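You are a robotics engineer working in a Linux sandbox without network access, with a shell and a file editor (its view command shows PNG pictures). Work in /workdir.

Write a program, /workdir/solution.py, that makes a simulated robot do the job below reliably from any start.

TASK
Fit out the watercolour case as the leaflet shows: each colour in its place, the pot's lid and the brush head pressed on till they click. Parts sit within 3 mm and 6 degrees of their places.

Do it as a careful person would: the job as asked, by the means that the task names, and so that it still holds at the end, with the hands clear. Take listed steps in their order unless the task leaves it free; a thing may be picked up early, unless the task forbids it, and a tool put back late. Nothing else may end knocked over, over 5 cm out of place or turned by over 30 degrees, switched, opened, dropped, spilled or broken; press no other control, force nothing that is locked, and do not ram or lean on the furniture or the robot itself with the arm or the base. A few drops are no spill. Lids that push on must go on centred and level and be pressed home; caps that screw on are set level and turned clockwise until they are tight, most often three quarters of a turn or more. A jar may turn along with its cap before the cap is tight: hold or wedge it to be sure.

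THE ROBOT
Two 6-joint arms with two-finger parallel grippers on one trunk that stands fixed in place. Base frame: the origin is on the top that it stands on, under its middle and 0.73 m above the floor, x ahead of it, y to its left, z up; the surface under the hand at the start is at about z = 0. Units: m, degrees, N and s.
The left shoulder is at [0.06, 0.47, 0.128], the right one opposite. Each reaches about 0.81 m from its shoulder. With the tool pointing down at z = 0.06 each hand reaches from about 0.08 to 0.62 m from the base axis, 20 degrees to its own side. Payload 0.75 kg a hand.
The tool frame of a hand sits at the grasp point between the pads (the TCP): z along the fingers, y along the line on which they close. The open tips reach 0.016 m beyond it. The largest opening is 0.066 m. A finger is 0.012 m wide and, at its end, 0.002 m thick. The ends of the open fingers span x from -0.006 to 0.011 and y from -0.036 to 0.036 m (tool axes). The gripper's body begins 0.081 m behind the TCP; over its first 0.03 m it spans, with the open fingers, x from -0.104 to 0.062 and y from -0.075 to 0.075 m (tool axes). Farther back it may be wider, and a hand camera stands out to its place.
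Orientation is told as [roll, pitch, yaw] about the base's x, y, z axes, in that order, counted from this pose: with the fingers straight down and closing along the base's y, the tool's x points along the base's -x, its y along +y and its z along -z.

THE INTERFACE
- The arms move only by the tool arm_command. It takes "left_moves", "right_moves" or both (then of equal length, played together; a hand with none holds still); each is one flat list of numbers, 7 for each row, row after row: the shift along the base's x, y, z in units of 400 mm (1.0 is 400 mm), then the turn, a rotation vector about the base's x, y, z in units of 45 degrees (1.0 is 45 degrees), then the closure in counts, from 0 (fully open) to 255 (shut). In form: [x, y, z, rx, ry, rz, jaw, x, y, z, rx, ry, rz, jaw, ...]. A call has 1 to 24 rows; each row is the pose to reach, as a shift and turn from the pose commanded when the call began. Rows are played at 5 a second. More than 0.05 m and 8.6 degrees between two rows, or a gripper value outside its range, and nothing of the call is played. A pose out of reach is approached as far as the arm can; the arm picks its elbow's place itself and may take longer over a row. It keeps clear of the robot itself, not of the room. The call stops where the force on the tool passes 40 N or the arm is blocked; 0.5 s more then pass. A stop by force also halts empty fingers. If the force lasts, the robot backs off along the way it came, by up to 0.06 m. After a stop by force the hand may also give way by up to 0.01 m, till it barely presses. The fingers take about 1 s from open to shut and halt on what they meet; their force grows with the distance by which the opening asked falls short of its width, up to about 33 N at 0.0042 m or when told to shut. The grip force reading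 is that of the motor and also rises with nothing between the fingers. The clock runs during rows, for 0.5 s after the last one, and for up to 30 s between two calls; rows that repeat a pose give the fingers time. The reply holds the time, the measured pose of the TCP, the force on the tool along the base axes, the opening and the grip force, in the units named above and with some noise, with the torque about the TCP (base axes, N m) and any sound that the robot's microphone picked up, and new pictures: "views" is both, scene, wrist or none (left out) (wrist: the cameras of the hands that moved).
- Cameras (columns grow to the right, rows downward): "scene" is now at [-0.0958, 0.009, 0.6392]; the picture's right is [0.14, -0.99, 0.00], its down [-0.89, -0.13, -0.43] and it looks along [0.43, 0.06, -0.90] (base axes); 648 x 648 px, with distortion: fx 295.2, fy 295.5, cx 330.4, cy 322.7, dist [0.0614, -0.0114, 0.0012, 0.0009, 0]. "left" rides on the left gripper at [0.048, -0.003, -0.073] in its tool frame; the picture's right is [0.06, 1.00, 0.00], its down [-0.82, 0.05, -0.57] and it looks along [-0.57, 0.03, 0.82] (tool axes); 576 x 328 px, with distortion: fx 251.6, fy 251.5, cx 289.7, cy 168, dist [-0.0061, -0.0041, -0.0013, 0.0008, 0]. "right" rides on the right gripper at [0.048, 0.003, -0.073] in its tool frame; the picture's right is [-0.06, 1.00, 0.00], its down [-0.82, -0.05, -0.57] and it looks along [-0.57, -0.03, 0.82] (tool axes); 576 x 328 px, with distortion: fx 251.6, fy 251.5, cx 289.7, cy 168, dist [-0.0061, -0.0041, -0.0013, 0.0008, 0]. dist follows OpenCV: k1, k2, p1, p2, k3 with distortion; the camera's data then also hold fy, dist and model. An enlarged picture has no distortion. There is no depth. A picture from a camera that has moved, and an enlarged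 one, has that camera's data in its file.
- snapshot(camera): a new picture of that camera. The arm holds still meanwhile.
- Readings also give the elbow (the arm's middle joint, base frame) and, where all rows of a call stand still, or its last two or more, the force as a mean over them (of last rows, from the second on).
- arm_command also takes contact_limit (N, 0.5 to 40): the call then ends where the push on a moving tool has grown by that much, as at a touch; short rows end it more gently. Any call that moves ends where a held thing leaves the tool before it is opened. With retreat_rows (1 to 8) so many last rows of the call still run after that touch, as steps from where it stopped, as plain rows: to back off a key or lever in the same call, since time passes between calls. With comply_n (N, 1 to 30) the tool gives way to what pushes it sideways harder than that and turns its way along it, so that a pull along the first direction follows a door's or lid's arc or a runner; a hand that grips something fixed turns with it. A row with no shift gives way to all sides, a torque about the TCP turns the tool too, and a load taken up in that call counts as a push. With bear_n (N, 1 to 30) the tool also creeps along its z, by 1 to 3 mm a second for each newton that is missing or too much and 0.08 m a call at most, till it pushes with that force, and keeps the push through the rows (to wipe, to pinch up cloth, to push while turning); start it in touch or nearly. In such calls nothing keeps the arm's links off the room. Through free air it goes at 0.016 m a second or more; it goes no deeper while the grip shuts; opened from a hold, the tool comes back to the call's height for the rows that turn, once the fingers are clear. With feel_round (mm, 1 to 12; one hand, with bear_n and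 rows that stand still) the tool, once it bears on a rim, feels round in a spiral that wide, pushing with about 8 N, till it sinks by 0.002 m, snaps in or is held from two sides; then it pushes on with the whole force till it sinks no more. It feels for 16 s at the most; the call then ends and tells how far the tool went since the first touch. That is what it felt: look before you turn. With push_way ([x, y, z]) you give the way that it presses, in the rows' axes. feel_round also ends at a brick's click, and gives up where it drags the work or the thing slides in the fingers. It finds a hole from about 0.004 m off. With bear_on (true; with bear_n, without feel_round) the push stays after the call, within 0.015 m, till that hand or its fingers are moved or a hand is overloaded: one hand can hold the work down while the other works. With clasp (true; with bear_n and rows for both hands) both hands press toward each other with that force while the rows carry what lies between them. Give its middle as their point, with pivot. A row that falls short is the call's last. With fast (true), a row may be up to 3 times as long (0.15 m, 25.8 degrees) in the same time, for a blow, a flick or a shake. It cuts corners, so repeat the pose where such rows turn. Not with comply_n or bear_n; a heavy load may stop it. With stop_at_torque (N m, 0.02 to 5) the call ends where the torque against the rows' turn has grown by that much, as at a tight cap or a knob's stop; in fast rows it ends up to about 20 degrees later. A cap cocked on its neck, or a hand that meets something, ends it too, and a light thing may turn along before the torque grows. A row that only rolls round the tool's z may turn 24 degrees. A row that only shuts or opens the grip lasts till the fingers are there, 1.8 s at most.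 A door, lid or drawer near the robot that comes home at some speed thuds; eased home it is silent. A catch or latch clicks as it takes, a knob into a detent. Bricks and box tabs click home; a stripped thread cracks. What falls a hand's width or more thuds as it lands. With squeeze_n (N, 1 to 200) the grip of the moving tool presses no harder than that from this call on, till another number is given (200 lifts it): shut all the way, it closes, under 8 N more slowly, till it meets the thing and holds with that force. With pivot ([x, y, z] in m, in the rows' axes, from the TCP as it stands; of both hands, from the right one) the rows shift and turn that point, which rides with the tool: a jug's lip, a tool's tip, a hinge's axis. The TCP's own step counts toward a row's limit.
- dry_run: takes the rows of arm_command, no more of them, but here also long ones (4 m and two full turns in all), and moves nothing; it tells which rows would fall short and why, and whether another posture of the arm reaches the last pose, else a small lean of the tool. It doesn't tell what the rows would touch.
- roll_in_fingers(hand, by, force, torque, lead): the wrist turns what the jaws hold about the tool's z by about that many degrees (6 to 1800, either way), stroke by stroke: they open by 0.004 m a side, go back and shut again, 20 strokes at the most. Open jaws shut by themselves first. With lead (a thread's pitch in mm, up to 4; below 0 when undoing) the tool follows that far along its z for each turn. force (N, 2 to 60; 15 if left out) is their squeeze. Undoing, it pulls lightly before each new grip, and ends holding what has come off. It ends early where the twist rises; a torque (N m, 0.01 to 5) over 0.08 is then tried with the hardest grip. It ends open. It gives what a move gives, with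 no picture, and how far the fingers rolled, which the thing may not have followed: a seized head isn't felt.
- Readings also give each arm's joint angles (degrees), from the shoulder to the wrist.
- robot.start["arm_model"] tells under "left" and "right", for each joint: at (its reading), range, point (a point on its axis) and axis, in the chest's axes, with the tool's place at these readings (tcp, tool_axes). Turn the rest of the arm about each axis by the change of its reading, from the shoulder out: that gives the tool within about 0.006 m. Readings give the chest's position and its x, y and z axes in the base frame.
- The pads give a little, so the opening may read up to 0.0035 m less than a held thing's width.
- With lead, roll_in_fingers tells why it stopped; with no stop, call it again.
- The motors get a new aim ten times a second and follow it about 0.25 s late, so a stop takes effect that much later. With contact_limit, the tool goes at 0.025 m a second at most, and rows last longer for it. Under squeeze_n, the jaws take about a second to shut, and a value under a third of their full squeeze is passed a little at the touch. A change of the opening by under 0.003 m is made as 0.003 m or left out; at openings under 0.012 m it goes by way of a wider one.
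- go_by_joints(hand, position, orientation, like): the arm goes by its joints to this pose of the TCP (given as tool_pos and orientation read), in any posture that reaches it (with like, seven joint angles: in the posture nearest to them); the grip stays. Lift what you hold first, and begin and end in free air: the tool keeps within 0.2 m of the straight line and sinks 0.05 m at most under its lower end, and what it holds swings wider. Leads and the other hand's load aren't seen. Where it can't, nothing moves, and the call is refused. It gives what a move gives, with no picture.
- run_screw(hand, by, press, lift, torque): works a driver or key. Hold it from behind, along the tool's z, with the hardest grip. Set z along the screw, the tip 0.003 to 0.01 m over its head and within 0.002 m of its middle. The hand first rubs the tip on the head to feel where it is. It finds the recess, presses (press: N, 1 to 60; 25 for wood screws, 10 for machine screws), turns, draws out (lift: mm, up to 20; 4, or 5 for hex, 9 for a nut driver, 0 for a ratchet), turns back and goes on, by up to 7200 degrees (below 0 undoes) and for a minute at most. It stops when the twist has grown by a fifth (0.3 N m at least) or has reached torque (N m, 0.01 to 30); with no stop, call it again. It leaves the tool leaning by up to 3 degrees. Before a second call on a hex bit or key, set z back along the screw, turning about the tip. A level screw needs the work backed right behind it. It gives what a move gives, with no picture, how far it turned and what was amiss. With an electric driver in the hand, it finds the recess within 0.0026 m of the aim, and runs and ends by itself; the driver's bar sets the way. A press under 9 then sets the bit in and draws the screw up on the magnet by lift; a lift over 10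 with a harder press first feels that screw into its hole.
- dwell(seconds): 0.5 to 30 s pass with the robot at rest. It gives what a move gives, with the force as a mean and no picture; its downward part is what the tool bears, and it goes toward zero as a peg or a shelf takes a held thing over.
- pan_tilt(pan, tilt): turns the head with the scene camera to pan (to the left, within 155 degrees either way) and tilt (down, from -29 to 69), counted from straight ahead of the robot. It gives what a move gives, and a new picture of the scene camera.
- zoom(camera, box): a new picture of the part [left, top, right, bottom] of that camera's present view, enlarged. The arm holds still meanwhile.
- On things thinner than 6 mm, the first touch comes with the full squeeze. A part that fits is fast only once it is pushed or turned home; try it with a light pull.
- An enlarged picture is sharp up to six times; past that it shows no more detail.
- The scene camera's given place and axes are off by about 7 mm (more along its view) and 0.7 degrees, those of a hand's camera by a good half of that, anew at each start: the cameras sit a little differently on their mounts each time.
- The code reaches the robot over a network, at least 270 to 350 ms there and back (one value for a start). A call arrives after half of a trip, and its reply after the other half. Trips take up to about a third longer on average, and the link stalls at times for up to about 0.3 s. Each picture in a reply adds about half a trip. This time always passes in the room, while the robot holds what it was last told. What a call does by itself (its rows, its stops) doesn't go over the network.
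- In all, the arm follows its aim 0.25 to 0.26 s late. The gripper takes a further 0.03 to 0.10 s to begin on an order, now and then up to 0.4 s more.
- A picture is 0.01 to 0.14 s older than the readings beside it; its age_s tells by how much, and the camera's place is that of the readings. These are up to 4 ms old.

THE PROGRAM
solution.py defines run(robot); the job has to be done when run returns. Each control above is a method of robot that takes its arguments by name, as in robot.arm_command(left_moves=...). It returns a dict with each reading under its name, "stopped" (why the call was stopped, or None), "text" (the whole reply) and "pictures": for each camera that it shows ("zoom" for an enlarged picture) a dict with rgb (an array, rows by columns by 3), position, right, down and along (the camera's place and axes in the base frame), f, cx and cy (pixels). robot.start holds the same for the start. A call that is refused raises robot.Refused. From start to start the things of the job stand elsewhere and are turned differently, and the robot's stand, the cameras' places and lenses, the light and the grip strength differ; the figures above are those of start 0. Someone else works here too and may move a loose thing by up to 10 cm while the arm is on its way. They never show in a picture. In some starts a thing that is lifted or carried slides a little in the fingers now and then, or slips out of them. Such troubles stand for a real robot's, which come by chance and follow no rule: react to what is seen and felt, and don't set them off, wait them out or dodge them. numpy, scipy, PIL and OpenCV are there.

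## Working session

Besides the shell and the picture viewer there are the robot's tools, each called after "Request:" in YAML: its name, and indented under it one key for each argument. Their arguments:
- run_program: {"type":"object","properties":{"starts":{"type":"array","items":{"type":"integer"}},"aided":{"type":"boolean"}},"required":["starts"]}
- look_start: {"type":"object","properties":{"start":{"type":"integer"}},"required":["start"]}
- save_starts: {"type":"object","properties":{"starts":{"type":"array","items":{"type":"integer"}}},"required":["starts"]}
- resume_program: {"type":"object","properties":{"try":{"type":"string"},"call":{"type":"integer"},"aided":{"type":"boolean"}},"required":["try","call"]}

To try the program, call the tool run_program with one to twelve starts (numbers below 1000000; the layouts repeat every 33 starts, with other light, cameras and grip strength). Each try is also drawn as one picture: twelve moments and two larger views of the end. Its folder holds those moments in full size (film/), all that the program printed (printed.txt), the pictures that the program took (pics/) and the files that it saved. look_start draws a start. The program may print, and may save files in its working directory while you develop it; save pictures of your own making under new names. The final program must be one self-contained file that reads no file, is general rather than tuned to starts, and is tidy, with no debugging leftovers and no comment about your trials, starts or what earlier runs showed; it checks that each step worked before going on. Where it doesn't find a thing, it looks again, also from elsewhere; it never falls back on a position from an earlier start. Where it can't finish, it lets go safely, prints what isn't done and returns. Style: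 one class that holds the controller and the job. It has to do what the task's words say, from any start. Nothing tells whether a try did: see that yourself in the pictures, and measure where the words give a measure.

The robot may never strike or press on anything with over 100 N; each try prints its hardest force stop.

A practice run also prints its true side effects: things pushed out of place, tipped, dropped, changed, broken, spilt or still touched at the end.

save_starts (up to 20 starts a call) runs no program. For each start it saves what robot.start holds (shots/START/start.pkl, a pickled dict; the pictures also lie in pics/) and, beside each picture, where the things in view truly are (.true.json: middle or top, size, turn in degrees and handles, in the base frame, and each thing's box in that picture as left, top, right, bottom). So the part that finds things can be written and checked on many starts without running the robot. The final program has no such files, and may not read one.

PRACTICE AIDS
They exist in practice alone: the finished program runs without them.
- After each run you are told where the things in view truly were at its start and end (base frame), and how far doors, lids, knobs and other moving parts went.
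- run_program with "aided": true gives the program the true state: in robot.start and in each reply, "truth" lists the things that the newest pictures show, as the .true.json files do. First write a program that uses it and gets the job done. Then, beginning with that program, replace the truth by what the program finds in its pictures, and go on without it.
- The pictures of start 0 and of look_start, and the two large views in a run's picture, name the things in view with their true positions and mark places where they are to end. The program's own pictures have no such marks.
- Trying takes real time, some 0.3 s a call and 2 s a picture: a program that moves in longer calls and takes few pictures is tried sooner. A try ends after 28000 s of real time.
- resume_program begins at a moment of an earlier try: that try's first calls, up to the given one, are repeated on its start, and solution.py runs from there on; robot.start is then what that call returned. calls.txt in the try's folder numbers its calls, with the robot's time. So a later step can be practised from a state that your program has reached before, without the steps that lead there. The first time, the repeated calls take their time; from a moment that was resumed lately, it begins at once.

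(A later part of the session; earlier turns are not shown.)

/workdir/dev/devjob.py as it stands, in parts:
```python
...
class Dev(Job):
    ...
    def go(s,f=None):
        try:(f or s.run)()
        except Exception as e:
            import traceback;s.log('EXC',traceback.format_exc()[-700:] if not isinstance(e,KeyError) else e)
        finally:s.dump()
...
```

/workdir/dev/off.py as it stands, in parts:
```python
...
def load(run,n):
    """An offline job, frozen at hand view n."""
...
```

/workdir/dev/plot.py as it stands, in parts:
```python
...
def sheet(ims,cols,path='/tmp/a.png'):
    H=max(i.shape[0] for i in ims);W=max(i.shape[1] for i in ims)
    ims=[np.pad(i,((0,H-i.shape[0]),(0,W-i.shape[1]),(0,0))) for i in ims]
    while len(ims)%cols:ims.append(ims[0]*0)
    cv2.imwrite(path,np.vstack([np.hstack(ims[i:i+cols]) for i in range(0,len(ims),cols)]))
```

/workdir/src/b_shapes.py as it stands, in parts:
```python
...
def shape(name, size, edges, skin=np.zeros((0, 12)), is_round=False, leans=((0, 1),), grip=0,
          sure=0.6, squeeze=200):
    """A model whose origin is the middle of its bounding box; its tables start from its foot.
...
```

Request:
run_program:
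  starts: [20,21,22,23,24,25,26,27]

```text
start 20: the program ran to its end; ended at 1911 s after 959 calls; force stops 0; side effects: none; picture: runs/044_start20/film.png
truly, at the start (base frame, m): pan carrier middle [0.475, -0.183, 0.018], turned -90.0 degrees; pan carrier middle [0.405, -0.183, 0.018], turned -90.0 degrees; yellow paint pan middle [0.204, 0.475, 0.019], turned -47.0 degrees; orange paint pan middle [0.507, 0.405, 0.019], turned 179.0 degrees; red paint pan middle [0.365, 0.295, 0.019], turned 74.0 degrees; pink paint pan middle [0.18, 0.301, 0.007], turned -147.0 degrees; purple paint pan middle [0.202, 0.111, 0.019], turned 73.0 degrees; blue paint pan middle [0.548, 0.415, 0.007], turned 17.0 degrees; teal paint pan middle [0.496, 0.316, 0.019], turned 156.0 degrees; green paint pan middle [0.228, 0.241, 0.019], turned 170.0 degrees; beige paint pan middle [0.535, 0.15, 0.01], turned -16.0 degrees; brown paint pan middle [0.203, 0.167, 0.019], turned -149.0 degrees; grey paint pan middle [0.473, 0.246, 0.019], turned 6.0 degrees; black paint pan middle [0.292, 0.545, 0.007], turned 110.0 degrees; mixing dish middle [0.327, -0.202, 0.021], turned -76.0 degrees; blotting block middle [0.54, -0.221, 0.017], turned 72.0 degrees
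truly, at the end (base frame, m): pan carrier middle [0.417, 0.121, 0.039], turned -91.0 degrees; pan carrier middle [0.357, 0.121, 0.039], turned 89.0 degrees; yellow paint pan middle [0.418, 0.185, 0.047], turned 89.0 degrees; orange paint pan middle [0.418, 0.16, 0.047], turned 89.0 degrees; red paint pan middle [0.418, 0.134, 0.047], turned 89.0 degrees; pink paint pan middle [0.417, 0.108, 0.047], turned 89.0 degrees; purple paint pan middle [0.417, 0.082, 0.047], turned 89.0 degrees; blue paint pan middle [0.417, 0.056, 0.047], turned -91.0 degrees; teal paint pan middle [0.358, 0.186, 0.047], turned 89.0 degrees; green paint pan middle [0.357, 0.16, 0.047], turned 89.0 degrees; beige paint pan middle [0.357, 0.134, 0.047], turned 88.0 degrees; brown paint pan middle [0.357, 0.108, 0.047], turned -91.0 degrees; grey paint pan middle [0.356, 0.082, 0.047], turned -91.0 degrees; black paint pan middle [0.356, 0.057, 0.047], turned -91.0 degrees; mixing dish middle [0.3, 0.172, 0.04], turned 24.0 degrees; blotting block middle [0.3, 0.096, 0.041], turned 89.0 degrees
Trying again: the carrier is not seen in the hand
Trying again: the carrier is not seen in the hand
Trying again: stopped in row 23 (right hand): the held thing left the tool; the commanded pose is now the measured one
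Trying again: the pan is not where it was
The case is fitted out.

start 21: the program ran to its end; ended at 1781 s after 947 calls; force stops 0; side effects: none; picture: runs/044_start21/film.png
truly, at the start (base frame, m): pan carrier middle [0.503, -0.202, 0.018], turned 91.0 degrees; pan carrier middle [0.163, -0.008, 0.014], turned -10.0 degrees; yellow paint pan middle [0.339, 0.324, 0.019], turned -91.0 degrees; orange paint pan middle [0.414, 0.251, 0.019], turned -160.0 degrees; red paint pan middle [0.518, 0.307, 0.019], turned -40.0 degrees; pink paint pan middle [0.179, 0.463, 0.01], turned 54.0 degrees; purple paint pan middle [0.309, 0.405, 0.019], turned -8.0 degrees; blue paint pan middle [0.23, 0.202, 0.019], turned -131.0 degrees; teal paint pan middle [0.418, 0.503, 0.013], turned -1.0 degrees; green paint pan middle [0.505, 0.478, 0.019], turned -97.0 degrees; beige paint pan middle [0.295, 0.282, 0.019], turned 126.0 degrees; brown paint pan middle [0.411, 0.364, 0.019], turned -6.0 degrees; grey paint pan middle [0.172, 0.326, 0.007], turned -10.0 degrees; black paint pan middle [0.18, 0.224, 0.007], turned -22.0 degrees; mixing dish middle [0.169, -0.211, 0.009], turned -51.0 degrees; blotting block middle [0.42, -0.105, 0.023], turned -90.0 degrees
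truly, at the end (base frame, m): pan carrier middle [0.348, 0.118, 0.041], turned 93.0 degrees; pan carrier middle [0.408, 0.122, 0.04], turned 93.0 degrees; yellow paint pan middle [0.405, 0.187, 0.047], turned -87.0 degrees; orange paint pan middle [0.407, 0.161, 0.047], turned -87.0 degrees; red paint pan middle [0.408, 0.135, 0.047], turned 93.0 degrees; pink paint pan middle [0.409, 0.109, 0.047], turned -87.0 degrees; purple paint pan middle [0.411, 0.083, 0.047], turned -87.0 degrees; blue paint pan middle [0.412, 0.057, 0.047], turned 93.0 degrees; teal paint pan middle [0.344, 0.183, 0.049], turned -86.0 degrees; green paint pan middle [0.346, 0.158, 0.049], turned 93.0 degrees; beige paint pan middle [0.348, 0.132, 0.049], turned 93.0 degrees; brown paint pan middle [0.349, 0.105, 0.049], turned -87.0 degrees; grey paint pan middle [0.351, 0.08, 0.049], turned -87.0 degrees; black paint pan middle [0.352, 0.054, 0.049], turned 93.0 degrees; mixing dish middle [0.288, 0.166, 0.043], turned 54.0 degrees; blotting block middle [0.293, 0.089, 0.044], turned -87.0 degrees
Trying again: the fingers closed to 0 mm on the carrier
Trying again: the fingers can't get at the near carrier
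The case is fitted out.

start 22: the program ran to its end; ended at 5046 s after 2597 calls; force stops 0; side effects: none; picture: runs/044_start22/film.png
truly, at the start (base frame, m): pan carrier middle [0.486, -0.202, 0.018], turned -87.0 degrees; pan carrier middle [0.393, -0.301, 0.018], turned 86.0 degrees; yellow paint pan middle [0.517, 0.095, 0.019], turned 47.0 degrees; orange paint pan middle [0.232, 0.481, 0.007], turned -67.0 degrees; red paint pan middle [0.545, 0.283, 0.007], turned 67.0 degrees; pink paint pan middle [0.22, 0.399, 0.019], turned 89.0 degrees; purple paint pan middle [0.543, 0.029, 0.01], turned 168.0 degrees; blue paint pan middle [0.29, 0.496, 0.007], turned 94.0 degrees; teal paint pan middle [0.508, 0.185, 0.019], turned -143.0 degrees; green paint pan middle [0.365, 0.455, 0.007], turned 83.0 degrees; beige paint pan middle [0.167, 0.073, 0.007], turned -167.0 degrees; brown paint pan middle [0.5, 0.435, 0.019], turned -11.0 degrees; grey paint pan middle [0.181, 0.153, 0.007], turned 35.0 degrees; black paint pan middle [0.188, 0.317, 0.014], turned 54.0 degrees; mixing dish middle [0.311, -0.168, 0.021], turned -74.0 degrees; blotting block middle [0.217, -0.177, 0.023], turned 28.0 degrees
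truly, at the end (base frame, m): pan carrier middle [0.416, 0.071, 0.039], turned -90.0 degrees; pan carrier middle [0.356, 0.071, 0.039], turned -90.0 degrees; yellow paint pan middle [0.415, 0.137, 0.047], turned 91.0 degrees; orange paint pan middle [0.415, 0.111, 0.047], turned -90.0 degrees; red paint pan middle [0.63, 0.268, 0.007], turned 67.0 degrees; pink paint pan middle [0.416, 0.058, 0.047], turned -90.0 degrees; purple paint pan middle [0.416, 0.032, 0.047], turned -90.0 degrees; blue paint pan middle [0.416, 0.006, 0.047], turned 90.0 degrees; teal paint pan middle [0.355, 0.136, 0.047], turned -89.0 degrees; green paint pan middle [0.355, 0.11, 0.047], turned -89.0 degrees; beige paint pan middle [0.167, 0.073, 0.007], turned -167.0 degrees; brown paint pan middle [0.355, 0.058, 0.047], turned -90.0 degrees; grey paint pan middle [0.356, 0.032, 0.047], turned -89.0 degrees; black paint pan middle [0.356, 0.006, 0.047], turned 90.0 degrees; mixing dish middle [0.298, 0.121, 0.04], turned -130.0 degrees; blotting block middle [0.298, 0.045, 0.041], turned -90.0 degrees
Trying again: the pan is not where it was
Trying again: the fingers can't get at the red pan
Trying again: the fingers can't get at the purple pan
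Trying again: the fingers can't get at the red pan
Trying again: the fingers can't get at the purple pan
Trying again: the fingers can't get at the red pan
Trying again: the fingers can't get at the purple pan
Trying again: the fingers can't get at the red pan
Trying again: the fingers can't get at the purple pan
Trying again: the fingers can't get at the beige pan
Trying again: the fingers can't get at the beige pan
Trying again: the fingers can't get at the red pan
Trying again: the fingers can't get at the red pan
Trying again: the fingers can't get at the red pan
Trying again: the fingers can't get at the red pan
Trying again: the fingers can't get at the red pan
Trying again: the fingers can't get at the beige pan
Trying again: the fingers can't get at the beige pan
Trying again: the fingers can't get at the beige pan
Trying again: the fingers can't get at the beige pan
Trying again: the fingers can't get at the beige pan
Trying again: the fingers can't get at the red pan
Trying again: the fingers can't get at the red pan
Trying again: the fingers can't get at the red pan
Trying again: the fingers can't get at the red pan
Trying again: the fingers can't get at the red pan
Trying again: the fingers can't get at the beige pan
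Trying again: the fingers can't get at the beige pan
Trying again: the fingers can't get at the beige pan
Trying again: the fingers can't get at the beige pan
Trying again: the fingers can't get at the beige pan
Trying again: the fingers can't get at the red pan
Trying again: the fingers can't get at the red pan
Trying again: the fingers can't get at the red pan
Trying again: the fingers can't get at the red pan
Trying again: the fingers can't get at the red pan
Trying again: the fingers can't get at the beige pan
Trying again: the fingers can't get at the beige pan
Trying again: the fingers can't get at the beige pan
Trying again: the fingers can't get at the beige pan
Trying again: the fingers can't get at the beige pan
Not done: red pan, beige pan

start 23: the program ran to its end; ended at 2292 s after 1136 calls; force stops 1, the hardest at 42 N; side effects: none; picture: runs/044_start23/film.png
truly, at the start (base frame, m): pan carrier middle [0.494, -0.143, 0.018], turned 114.0 degrees; pan carrier middle [0.405, -0.083, 0.018], turned -90.0 degrees; yellow paint pan middle [0.315, 0.535, 0.019], turned 24.0 degrees; orange paint pan middle [0.519, 0.545, 0.019], turned 69.0 degrees; red paint pan middle [0.185, 0.564, 0.007], turned 168.0 degrees; pink paint pan middle [0.164, 0.298, 0.007], turned 36.0 degrees; purple paint pan middle [0.183, 0.243, 0.007], turned -5.0 degrees; blue paint pan middle [0.243, 0.558, 0.019], turned 147.0 degrees; teal paint pan middle [0.534, 0.312, 0.01], turned -90.0 degrees; green paint pan middle [0.428, 0.624, 0.007], turned 132.0 degrees; beige paint pan middle [0.339, 0.376, 0.019], turned -135.0 degrees; brown paint pan middle [0.226, 0.38, 0.019], turned 33.0 degrees; grey paint pan middle [0.485, 0.191,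 0.019], turned 32.0 degrees; black paint pan middle [0.439, 0.471, 0.019], turned -167.0 degrees; mixing dish middle [0.177, -0.142, 0.015], turned 173.0 degrees; blotting block middle [0.314, -0.011, 0.023], turned -61.0 degrees
truly, at the end (base frame, m): pan carrier middle [0.358, 0.221, 0.039], turned 90.0 degrees; pan carrier middle [0.418, 0.221, 0.039], turned -90.0 degrees; yellow paint pan middle [0.419, 0.286, 0.047], turned -90.0 degrees; orange paint pan middle [0.419, 0.26, 0.047], turned -90.0 degrees; red paint pan middle [0.419, 0.234, 0.047], turned -90.0 degrees; pink paint pan middle [0.418, 0.208, 0.047], turned 90.0 degrees; purple paint pan middle [0.419, 0.182, 0.047], turned -90.0 degrees; blue paint pan middle [0.418, 0.156, 0.047], turned -90.0 degrees; teal paint pan middle [0.359, 0.286, 0.047], turned 90.0 degrees; green paint pan middle [0.358, 0.26, 0.047], turned 90.0 degrees; beige paint pan middle [0.358, 0.233, 0.047], turned 90.0 degrees; brown paint pan middle [0.358, 0.208, 0.047], turned -90.0 degrees; grey paint pan middle [0.358, 0.182, 0.047], turned 90.0 degrees; black paint pan middle [0.358, 0.156, 0.047], turned 90.0 degrees; mixing dish middle [0.3, 0.271, 0.04], turned 43.0 degrees; blotting block middle [0.301, 0.195, 0.041], turned -90.0 degrees
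Trying again: the fingers can't get at the red pan
Trying again: stopped in row 4 (left hand): the force on the tool passed its limit at 42 N (the readings are from after the stop); the commanded pose is now the measured one
Trying again: the dish sits badly in the hand
The case is fitted out.

start 24: the program ran to its end; ended at 1863 s after 976 calls; force stops 0; side effects: none; picture: runs/044_start24/film.png
truly, at the start (base frame, m): pan carrier middle [0.483, -0.207, 0.018], turned -78.0 degrees; pan carrier middle [0.405, -0.183, 0.018], turned -90.0 degrees; yellow paint pan middle [0.234, 0.118, 0.019], turned 98.0 degrees; orange paint pan middle [0.499, 0.126, 0.019], turned 100.0 degrees; red paint pan middle [0.55, 0.406, 0.007], turned 80.0 degrees; pink paint pan middle [0.31, 0.343, 0.019], turned 71.0 degrees; purple paint pan middle [0.323, 0.529, 0.007], turned -108.0 degrees; blue paint pan middle [0.376, 0.486, 0.019], turned 118.0 degrees; teal paint pan middle [0.183, 0.297, 0.01], turned -141.0 degrees; green paint pan middle [0.456, 0.508, 0.01], turned 173.0 degrees; beige paint pan middle [0.312, 0.409, 0.019], turned 147.0 degrees; brown paint pan middle [0.161, 0.363, 0.007], turned 166.0 degrees; grey paint pan middle [0.527, 0.47, 0.016], turned 71.0 degrees; black paint pan middle [0.492, 0.236, 0.019], turned 149.0 degrees; mixing dish middle [0.56, -0.197, 0.009], turned 4.0 degrees; blotting block middle [0.179, 0.031, 0.011], turned 101.0 degrees
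truly, at the end (base frame, m): pan carrier middle [0.416, 0.12, 0.039], turned 90.0 degrees; pan carrier middle [0.356, 0.12, 0.039], turned -90.0 degrees; yellow paint pan middle [0.416, 0.185, 0.047], turned 90.0 degrees; orange paint pan middle [0.416, 0.159, 0.047], turned 90.0 degrees; red paint pan middle [0.416, 0.133, 0.047], turned -90.0 degrees; pink paint pan middle [0.416, 0.108, 0.047], turned -90.0 degrees; purple paint pan middle [0.416, 0.082, 0.047], turned -90.0 degrees; blue paint pan middle [0.416, 0.056, 0.047], turned -90.0 degrees; teal paint pan middle [0.356, 0.185, 0.047], turned 90.0 degrees; green paint pan middle [0.356, 0.159, 0.047], turned 90.0 degrees; beige paint pan middle [0.356, 0.133, 0.047], turned 90.0 degrees; brown paint pan middle [0.357, 0.107, 0.047], turned -90.0 degrees; grey paint pan middle [0.357, 0.081, 0.047], turned -90.0 degrees; black paint pan middle [0.357, 0.055, 0.047], turned 90.0 degrees; mixing dish middle [0.299, 0.169, 0.04], turned 71.0 degrees; blotting block middle [0.3, 0.093, 0.041], turned 90.0 degrees
Trying again: the fingers closed to 0 mm on the carrier
The case is fitted out.

start 25: the program ran to its end; ended at 1533 s after 847 calls; force stops 0; side effects: none; picture: runs/044_start25/film.png
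truly, at the start (base frame, m): pan carrier middle [0.475, -0.233, 0.018], turned -90.0 degrees; pan carrier middle [0.497, -0.051, 0.018], turned -96.0 degrees; yellow paint pan middle [0.325, 0.273, 0.019], turned -71.0 degrees; orange paint pan middle [0.372, 0.287, 0.019], turned -96.0 degrees; red paint pan middle [0.355, 0.461, 0.007], turned -64.0 degrees; pink paint pan middle [0.556, 0.33, 0.007], turned -150.0 degrees; purple paint pan middle [0.429, 0.229, 0.019], turned 138.0 degrees; blue paint pan middle [0.529, 0.157, 0.014], turned -86.0 degrees; teal paint pan middle [0.466, 0.466, 0.007], turned -124.0 degrees; green paint pan middle [0.453, 0.342, 0.019], turned 99.0 degrees; beige paint pan middle [0.27, 0.469, 0.007], turned 157.0 degrees; brown paint pan middle [0.331, 0.406, 0.019], turned 19.0 degrees; grey paint pan middle [0.176, 0.331, 0.007], turned -154.0 degrees; black paint pan middle [0.181, 0.241, 0.011], turned -134.0 degrees; mixing dish middle [0.164, -0.106, 0.009], turned -147.0 degrees; blotting block middle [0.395, -0.265, 0.023], turned -112.0 degrees
truly, at the end (base frame, m): pan carrier middle [0.356, 0.07, 0.039], turned -90.0 degrees; pan carrier middle [0.416, 0.071, 0.039], turned -90.0 degrees; yellow paint pan middle [0.415, 0.136, 0.047], turned -90.0 degrees; orange paint pan middle [0.415, 0.11, 0.047], turned -90.0 degrees; red paint pan middle [0.415, 0.083, 0.047], turned -90.0 degrees; pink paint pan middle [0.415, 0.058, 0.047], turned 90.0 degrees; purple paint pan middle [0.416, 0.032, 0.047], turned 90.0 degrees; blue paint pan middle [0.416, 0.005, 0.047], turned 91.0 degrees; teal paint pan middle [0.355, 0.135, 0.047], turned 90.0 degrees; green paint pan middle [0.355, 0.109, 0.047], turned 90.0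 degrees; beige paint pan middle [0.355, 0.083, 0.047], turned 90.0 degrees; brown paint pan middle [0.355, 0.058, 0.047], turned -90.0 degrees; grey paint pan middle [0.356, 0.031, 0.047], turned -90.0 degrees; black paint pan middle [0.356, 0.006, 0.047], turned 90.0 degrees; mixing dish middle [0.299, 0.119, 0.04], turned 121.0 degrees; blotting block middle [0.298, 0.043, 0.041], turned 90.0 degrees
Trying again: the pot is not where it was
The case is fitted out.

start 26: the program ran to its end; ended at 3468 s after 1776 calls; force stops 0; side effects: none; picture: runs/044_start26/film.png
truly, at the start (base frame, m): pan carrier middle [0.125, -0.024, 0.006], turned -115.0 degrees; pan carrier middle [0.41, -0.053, 0.018], turned 176.0 degrees; yellow paint pan middle [0.177, 0.411, 0.007], turned 116.0 degrees; orange paint pan middle [0.157, 0.278, 0.007], turned -18.0 degrees; red paint pan middle [0.184, 0.23, 0.007], turned -7.0 degrees; pink paint pan middle [0.477, 0.443, 0.019], turned -61.0 degrees; purple paint pan middle [0.539, 0.483, 0.007], turned -140.0 degrees; blue paint pan middle [0.46, 0.562, 0.007], turned -19.0 degrees; teal paint pan middle [0.193, 0.343, 0.015], turned 138.0 degrees; green paint pan middle [0.527, 0.526, 0.015], turned 85.0 degrees; beige paint pan middle [0.209, 0.137, 0.019], turned 23.0 degrees; brown paint pan middle [0.518, 0.349, 0.019], turned 136.0 degrees; grey paint pan middle [0.412, 0.38, 0.019], turned -4.0 degrees; black paint pan middle [0.298, 0.535, 0.019], turned -179.0 degrees; mixing dish middle [0.525, -0.183, 0.019], turned 151.0 degrees; blotting block middle [0.265, -0.066, 0.023], turned 20.0 degrees
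truly, at the end (base frame, m): pan carrier middle [0.125, -0.024, 0.006], turned -115.0 degrees; pan carrier middle [0.416, 0.172, 0.039], turned 90.0 degrees; yellow paint pan middle [0.177, 0.411, 0.007], turned 116.0 degrees; orange paint pan middle [0.417, 0.211, 0.047], turned -90.0 degrees; red paint pan middle [0.416, 0.185, 0.047], turned 90.0 degrees; pink paint pan middle [0.417, 0.159, 0.047], turned -90.0 degrees; purple paint pan middle [0.416, 0.133, 0.047], turned 90.0 degrees; blue paint pan middle [0.416, 0.107, 0.047], turned -90.0 degrees; teal paint pan middle [0.191, 0.344, 0.014], turned 145.0 degrees; green paint pan middle [0.528, 0.526, 0.014], turned 90.0 degrees; beige paint pan middle [0.209, 0.137, 0.019], turned 23.0 degrees; brown paint pan middle [0.518, 0.349, 0.019], turned 136.0 degrees; grey paint pan middle [0.412, 0.38, 0.019], turned -4.0 degrees; black paint pan middle [0.298, 0.535, 0.019], turned -179.0 degrees; mixing dish middle [0.298, 0.222, 0.04], turned -83.0 degrees; blotting block middle [0.3, 0.144, 0.041], turned 90.0 degrees
Trying again: the fingers can't get at the near carrier
Trying again: the fingers can't get at the near carrier
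Trying again: the fingers can't get at the near carrier
Trying again: the fingers can't get at the near carrier
Trying again: the fingers can't get at the near carrier
Trying again: the fingers can't get at the yellow pan
Trying again: the fingers can't get at the yellow pan
Trying again: the fingers can't get at the yellow pan
Trying again: the fingers can't get at the yellow pan
Trying again: the fingers can't get at the yellow pan
Trying again: the fingers can't get at the near carrier
Trying again: the fingers can't get at the near carrier
Trying again: the fingers can't get at the near carrier
Trying again: the fingers can't get at the near carrier
Trying again: the fingers can't get at the near carrier
Trying again: the fingers can't get at the yellow pan
Trying again: the fingers can't get at the yellow pan
Trying again: the fingers can't get at the yellow pan
Trying again: the fingers can't get at the yellow pan
Trying again: the fingers can't get at the yellow pan
Trying again: the fingers can't get at the near carrier
Trying again: the fingers can't get at the near carrier
Trying again: the fingers can't get at the near carrier
Trying again: the fingers can't get at the near carrier
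Trying again: the fingers can't get at the near carrier
Trying again: the fingers can't get at the yellow pan
Trying again: the fingers can't get at the yellow pan
Trying again: the fingers can't get at the yellow pan
Trying again: the fingers can't get at the yellow pan
Trying again: the fingers can't get at the yellow pan
Trying again: the fingers can't get at the near carrier
Trying again: the fingers can't get at the near carrier
Trying again: the fingers can't get at the near carrier
Trying again: the fingers can't get at the near carrier
Trying again: the fingers can't get at the near carrier
Trying again: the fingers can't get at the yellow pan
Trying again: the fingers can't get at the yellow pan
Trying again: the fingers can't get at the yellow pan
Trying again: the fingers can't get at the yellow pan
Trying again: the fingers can't get at the yellow pan
Not done: near carrier, yellow pan, teal pan, green pan, beige pan, brown pan, grey pan, black pan

start 27: the program ran to its end; ended at 1498 s after 864 calls; force stops 0; side effects: none; picture: runs/044_start27/film.png
truly, at the start (base frame, m): pan carrier middle [0.475, -0.183, 0.018], turned -90.0 degrees; pan carrier middle [0.405, -0.183, 0.018], turned -90.0 degrees; yellow paint pan middle [0.447, 0.334, 0.019], turned -64.0 degrees; orange paint pan middle [0.489, 0.166, 0.019], turned 30.0 degrees; red paint pan middle [0.19, 0.175, 0.014], turned 136.0 degrees; pink paint pan middle [0.226, 0.513, 0.01], turned 122.0 degrees; purple paint pan middle [0.235, 0.054, 0.019], turned -158.0 degrees; blue paint pan middle [0.525, 0.501, 0.007], turned 73.0 degrees; teal paint pan middle [0.478, 0.425, 0.019], turned 36.0 degrees; green paint pan middle [0.346, 0.422, 0.019], turned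 168.0 degrees; beige paint pan middle [0.263, 0.249, 0.019], turned -99.0 degrees; brown paint pan middle [0.356, 0.512, 0.007], turned -123.0 degrees; grey paint pan middle [0.18, 0.264, 0.01], turned 155.0 degrees; black paint pan middle [0.51, 0.076, 0.019], turned 105.0 degrees; mixing dish middle [0.186, -0.175, 0.016], turned -13.0 degrees; blotting block middle [0.491, 0.016, 0.023], turned 102.0 degrees
truly, at the end (base frame, m): pan carrier middle [0.358, 0.12, 0.039], turned -90.0 degrees; pan carrier middle [0.418, 0.12, 0.039], turned -90.0 degrees; yellow paint pan middle [0.418, 0.185, 0.047], turned -90.0 degrees; orange paint pan middle [0.418, 0.159, 0.047], turned 90.0 degrees; red paint pan middle [0.417, 0.134, 0.047], turned 90.0 degrees; pink paint pan middle [0.417, 0.108, 0.047], turned 90.0 degrees; purple paint pan middle [0.418, 0.082, 0.047], turned 90.0 degrees; blue paint pan middle [0.418, 0.055, 0.047], turned -90.0 degrees; teal paint pan middle [0.358, 0.185, 0.047], turned -91.0 degrees; green paint pan middle [0.358, 0.159, 0.047], turned 90.0 degrees; beige paint pan middle [0.358, 0.133, 0.047], turned -91.0 degrees; brown paint pan middle [0.358, 0.107, 0.047], turned -90.0 degrees; grey paint pan middle [0.358, 0.081, 0.047], turned -90.0 degrees; black paint pan middle [0.358, 0.055, 0.047], turned 90.0 degrees; mixing dish middle [0.3, 0.169, 0.04], turned 149.0 degrees; blotting block middle [0.299, 0.094, 0.041], turned 90.0 degrees
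The case is fitted out.
```

View /workdir/runs/044_start26/film.png

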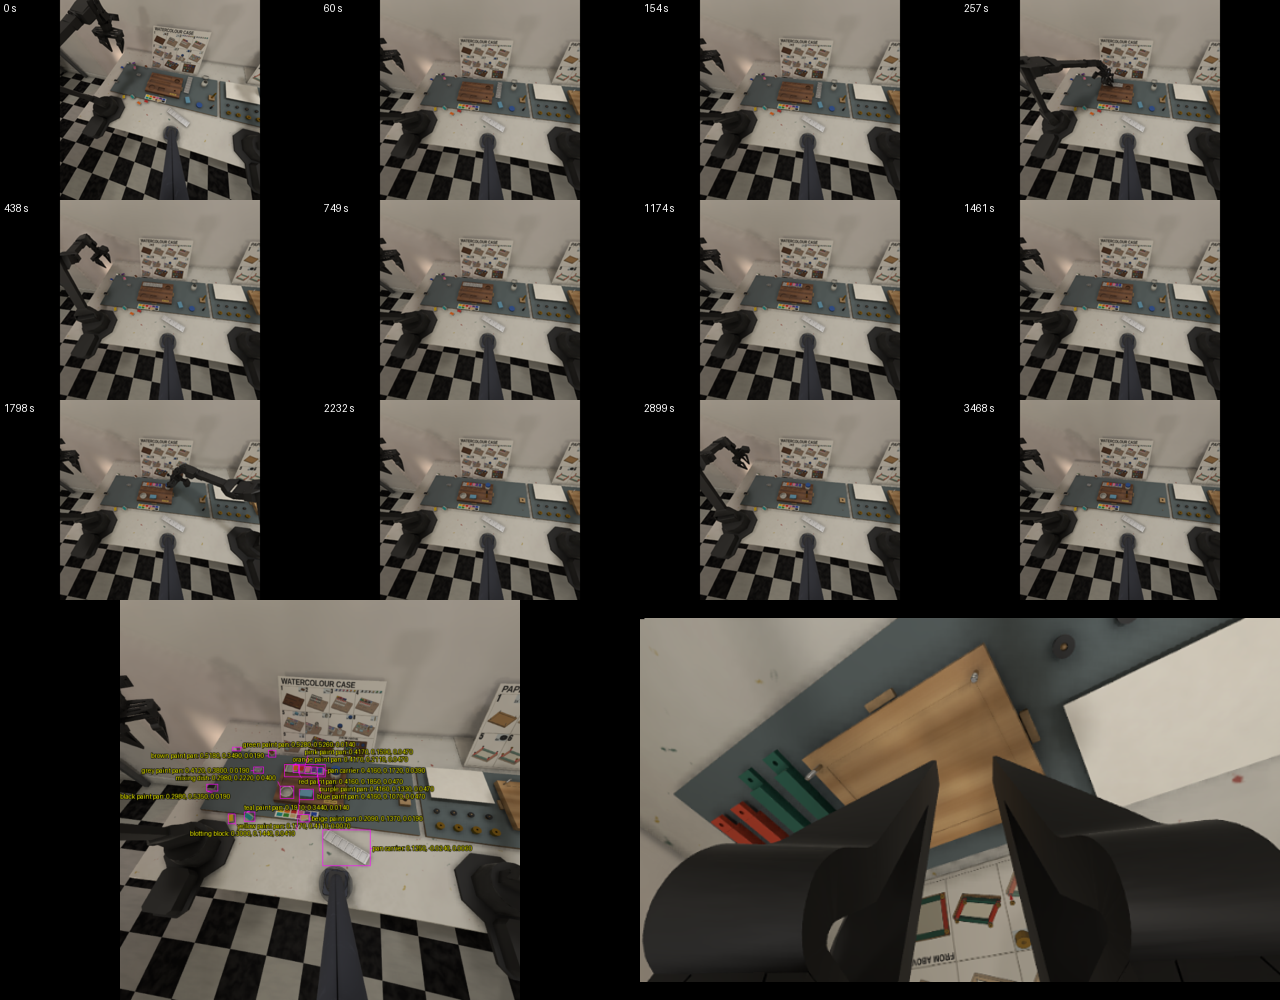

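View /workdir/runs/044_start22/film.png

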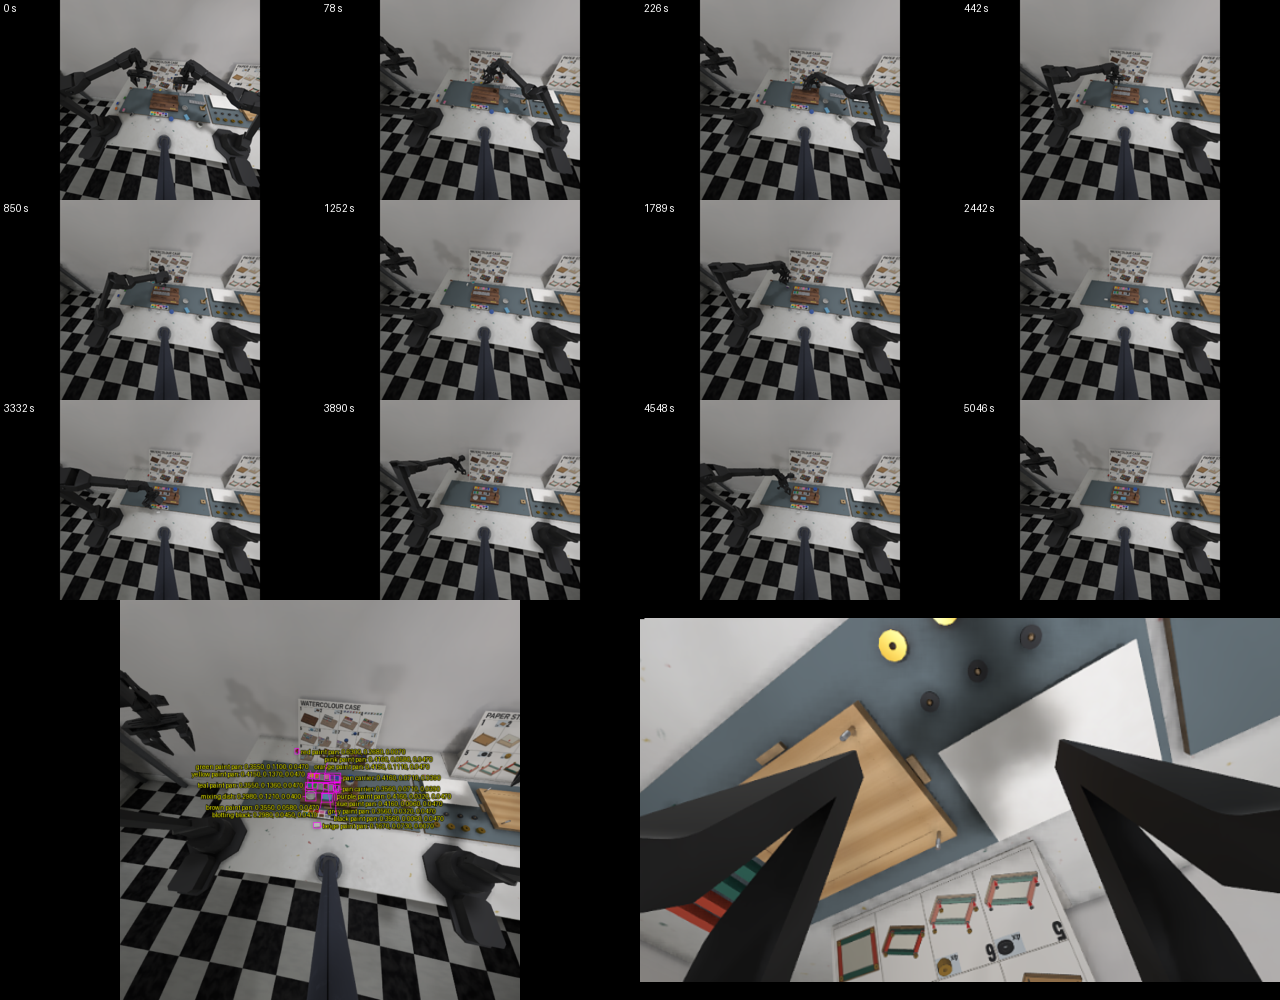

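```bash
cd /workdir; ls runs/044_start21 runs/044_start21/film; head -c 600 runs/044_start21/calls.txt; echo; wc -l runs/044_start21/calls.txt; ls runs/044_start21/pics | wc -l; cat > solution.py <<'E'
import sys
sys.path.insert(0,'/workdir');sys.path.insert(0,'/workdir/dev')
from devjob import *
def run(robot):
    J=Dev(robot);J.limit=3;J.only=['far carrier','near carrier'];J.go()
E
```

```text
runs/044_start21:
calls.txt
film
film.png
pics
printed.txt
solution.py

runs/044_start21/film:
00_0s.png
01_31s.png
02_83s.png
03_174s.png
04_265s.png
05_447s.png
06_615s.png
07_947s.png
08_1108s.png
09_1294s.png
10_1596s.png
11_1781s.png
1 3.1 s arm_command
2 5.3 s arm_command
3 6.7 s pan_tilt
4 7.1 s zoom
5 7.7 s zoom
6 8.2 s zoom
7 8.7 s zoom
8 13.0 s arm_command
9 13.3 s zoom
10 13.8 s zoom
11 19.6 s arm_command
12 19.9 s zoom
13 25.8 s arm_command
14 30.9 s arm_command
15 31.2 s zoom
16 37.1 s arm_command
17 38.6 s arm_command
18 38.9 s zoom
19 42.5 s arm_command
20 42.8 s zoom
21 45.6 s arm_command
22 45.9 s zoom
23 50.0 s arm_command
24 50.3 s zoom
25 55.5 s arm_command
26 60.2 s arm_command
27 60.5 s zoom
28 61.0 s zoom
29 66.8 s arm_command
30 67.1 s zoom
31 73.1 s arm_command
32 77.7 s arm_command
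33 78.0 s zoom
34 83
947 runs/044_start21/calls.txt
566
```

View /workdir/runs/044_start21/film.png

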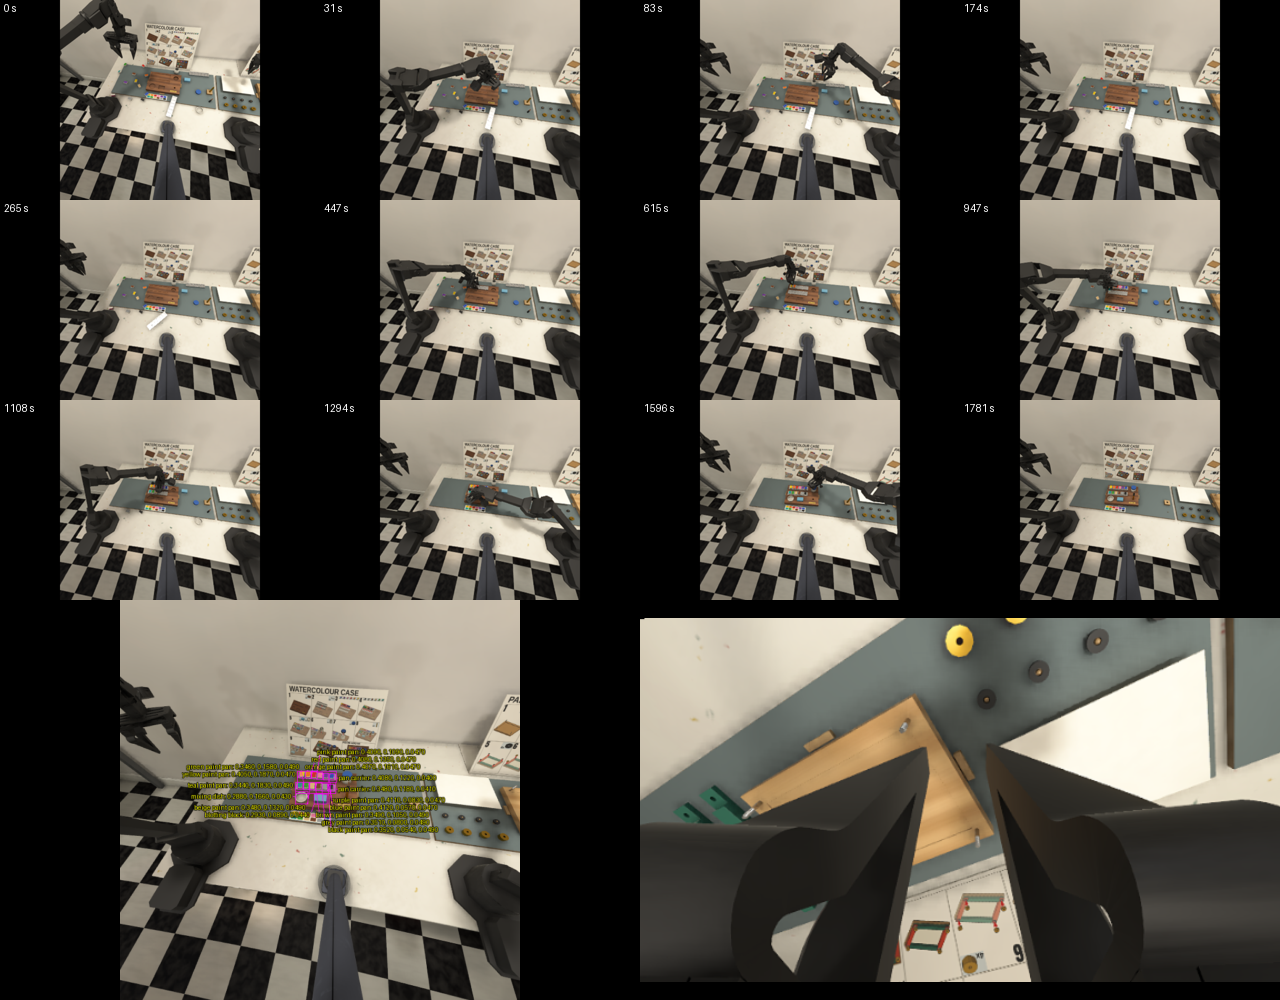

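```bash
cd /workdir/dev; cat > t27.py <<'E'
import sys,glob,json,cv2,numpy as np
sys.path.insert(0,'/workdir/dev')
from plot import sheet
run=sys.argv[1];fs=sorted(glob.glob(f'/workdir/runs/{run}/pics/*.json'),key=lambda f:int(f.split('/')[-1].split('_')[0]))
if len(sys.argv)==2:
    print(json.load(open(fs[20])))
    print(''.join('S' if cv2.imread(f[:-4]+'png').shape[0]==648 else 'h' for f in fs))
else:
    cols,sc=int(sys.argv[2]),float(sys.argv[3]);ns=eval('['+sys.argv[4]+']');out=[]
    for n in ns:
        f=[f for f in fs if int(f.split('/')[-1].split('_')[0])==n][0];im=cv2.imread(f[:-4]+'png')
        if im.shape[0]==648:im=cv2.copyMakeBorder(cv2.resize(im,(328,328),interpolation=cv2.INTER_AREA),0,0,124,124,0)
        im=cv2.resize(im,None,fx=sc,fy=sc,interpolation=cv2.INTER_AREA);cv2.putText(im,str(n),(4,14),0,.5,(0,255,255));out.append(im)
    sheet(out,cols)
E
python3 t27.py 044_start21; ls ../runs/044_start21/pics | head -8
```

```text
{'position': [0.4252, -0.1257, 0.2515], 'right': [-0.9979, -0.0637, 0.0153], 'down': [-0.0276, 0.6193, 0.7846], 'along': [-0.0595, 0.7826, -0.6197], 'f': 399.8, 'cx': 181.6, 'cy': 258.5, 'age_s': 0.022}
hShSSSSShhhhhhhhhhhhhhhhSSSSSSSSSSSSSSSSSSSSShhhSSSSSSSSSSSSSSSSSSSSShhSSSSSSSSSSSSSSSSSSSSShhhhhhhhhhhhhhhhhhhhhhhhhhhhhhhhhhhhhhhhhhhhhhhhhhhhhhhhhhhhhhhhhhhhhhhhhhhhhhhhhhhhhhhhhhhhhhhhhhhhhhhhhhhhhhhhhhhhhhhhhhhhhhhhhhhhhhhhhhhhhhhhhhhhhhhhhhhhhhhhhhhhhhhhhhSSSSSSSSSSSSSSSSShhhh
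000_left.json
000_left.png
000_right.json
000_right.png
000_scene.json
000_scene.png
004_scene.json
004_scene.png
```

```bash
cd /workdir/dev; python3 - <<'E'
import glob,json,cv2
fs=sorted(glob.glob('/workdir/runs/044_start21/pics/*_zoom.json'),key=lambda f:int(f.split('/')[-1].split('_')[0]))
print([(int(f.split('/')[-1].split('_')[0]),'S' if cv2.imread(f[:-4]+'png').shape[0]==648 else '') for f in fs][15:125])
print([int(f.split('/')[-1].split('_')[0]) for f in fs][125:])
E
```

```text
[(45, ''), (48, ''), (52, ''), (56, ''), (58, ''), (61, 'S'), (62, 'S'), (63, 'S'), (64, 'S'), (65, 'S'), (66, 'S'), (67, 'S'), (68, 'S'), (69, 'S'), (70, 'S'), (72, 'S'), (73, 'S'), (74, 'S'), (75, 'S'), (76, 'S'), (77, 'S'), (78, 'S'), (79, 'S'), (80, 'S'), (81, 'S'), (82, 'S'), (86, ''), (92, ''), (96, ''), (110, 'S'), (111, 'S'), (112, 'S'), (113, 'S'), (114, 'S'), (115, 'S'), (116, 'S'), (118, 'S'), (119, 'S'), (120, 'S'), (122, 'S'), (123, 'S'), (124, 'S'), (125, 'S'), (126, 'S'), (127, 'S'), (128, 'S'), (129, 'S'), (130, 'S'), (131, 'S'), (132, 'S'), (136, ''), (141, ''), (147, 'S'), (148, 'S'), (149, 'S'), (150, 'S'), (151, 'S'), (152, 'S'), (153, 'S'), (154, 'S'), (155, 'S'), (156, 'S'), (158, 'S'), (159, 'S'), (160, 'S'), (161, 'S'), (162, 'S'), (163, 'S'), (164, 'S'), (165, 'S'), (166, 'S'), (167, 'S'), (168, 'S'), (172, ''), (177, ''), (181, ''), (193, ''), (194, ''), (196, ''), (197, ''), (205, ''), (206, ''), (219, ''), (220, ''), (224, ''), (234, ''), (235, ''), (237, ''), (238, ''), (250, ''), (251, ''), (255, ''), (265, ''), (266, ''), (269, ''), (270, ''), (284, ''), (285, ''), (289, ''), (297, ''), (298, ''), (300, ''), (301, ''), (313, ''), (314, ''), (319, ''), (333, ''), (334, ''), (336, ''), (337, '')]
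[347, 348, 364, 373, 383, 395, 405, 413, 414, 416, 417, 432, 433, 436, 446, 447, 450, 451, 462, 463, 466, 476, 477, 483, 484, 493, 494, 498, 507, 508, 511, 512, 524, 525, 528, 541, 542, 544, 545, 558, 559, 570, 577, 578, 581, 582, 597, 598, 601, 609, 610, 613, 614, 624, 625, 632, 639, 640, 643, 644, 655, 656, 663, 671, 672, 674, 675, 690, 691, 696, 706, 707, 713, 714, 725, 726, 731, 732, 736, 746, 747, 750, 751, 764, 765, 769, 772, 783, 784, 786, 787, 802, 803, 806, 809, 816, 817, 820, 821, 831, 832, 836, 848, 849, 852, 853, 858, 862, 867, 868, 871, 879, 880, 883, 884, 903, 904, 907, 915, 916, 918, 919, 929, 934, 939, 940, 945, 954, 955, 959, 960, 976, 977, 979, 980, 981, 982, 983, 984, 985, 986, 987, 988, 989, 990, 991, 992, 993, 994, 995, 998, 999, 1003, 1004]
```

```bash
cd /workdir/dev; python3 t27.py 044_start21 5 0.62 "61,86,92,96,110,136,141,147,172,177,181,193,194,196,197,205,206,219,220,224,234,235,237,238,250,251,266,270,298,979"
```

```text
(no output)
```

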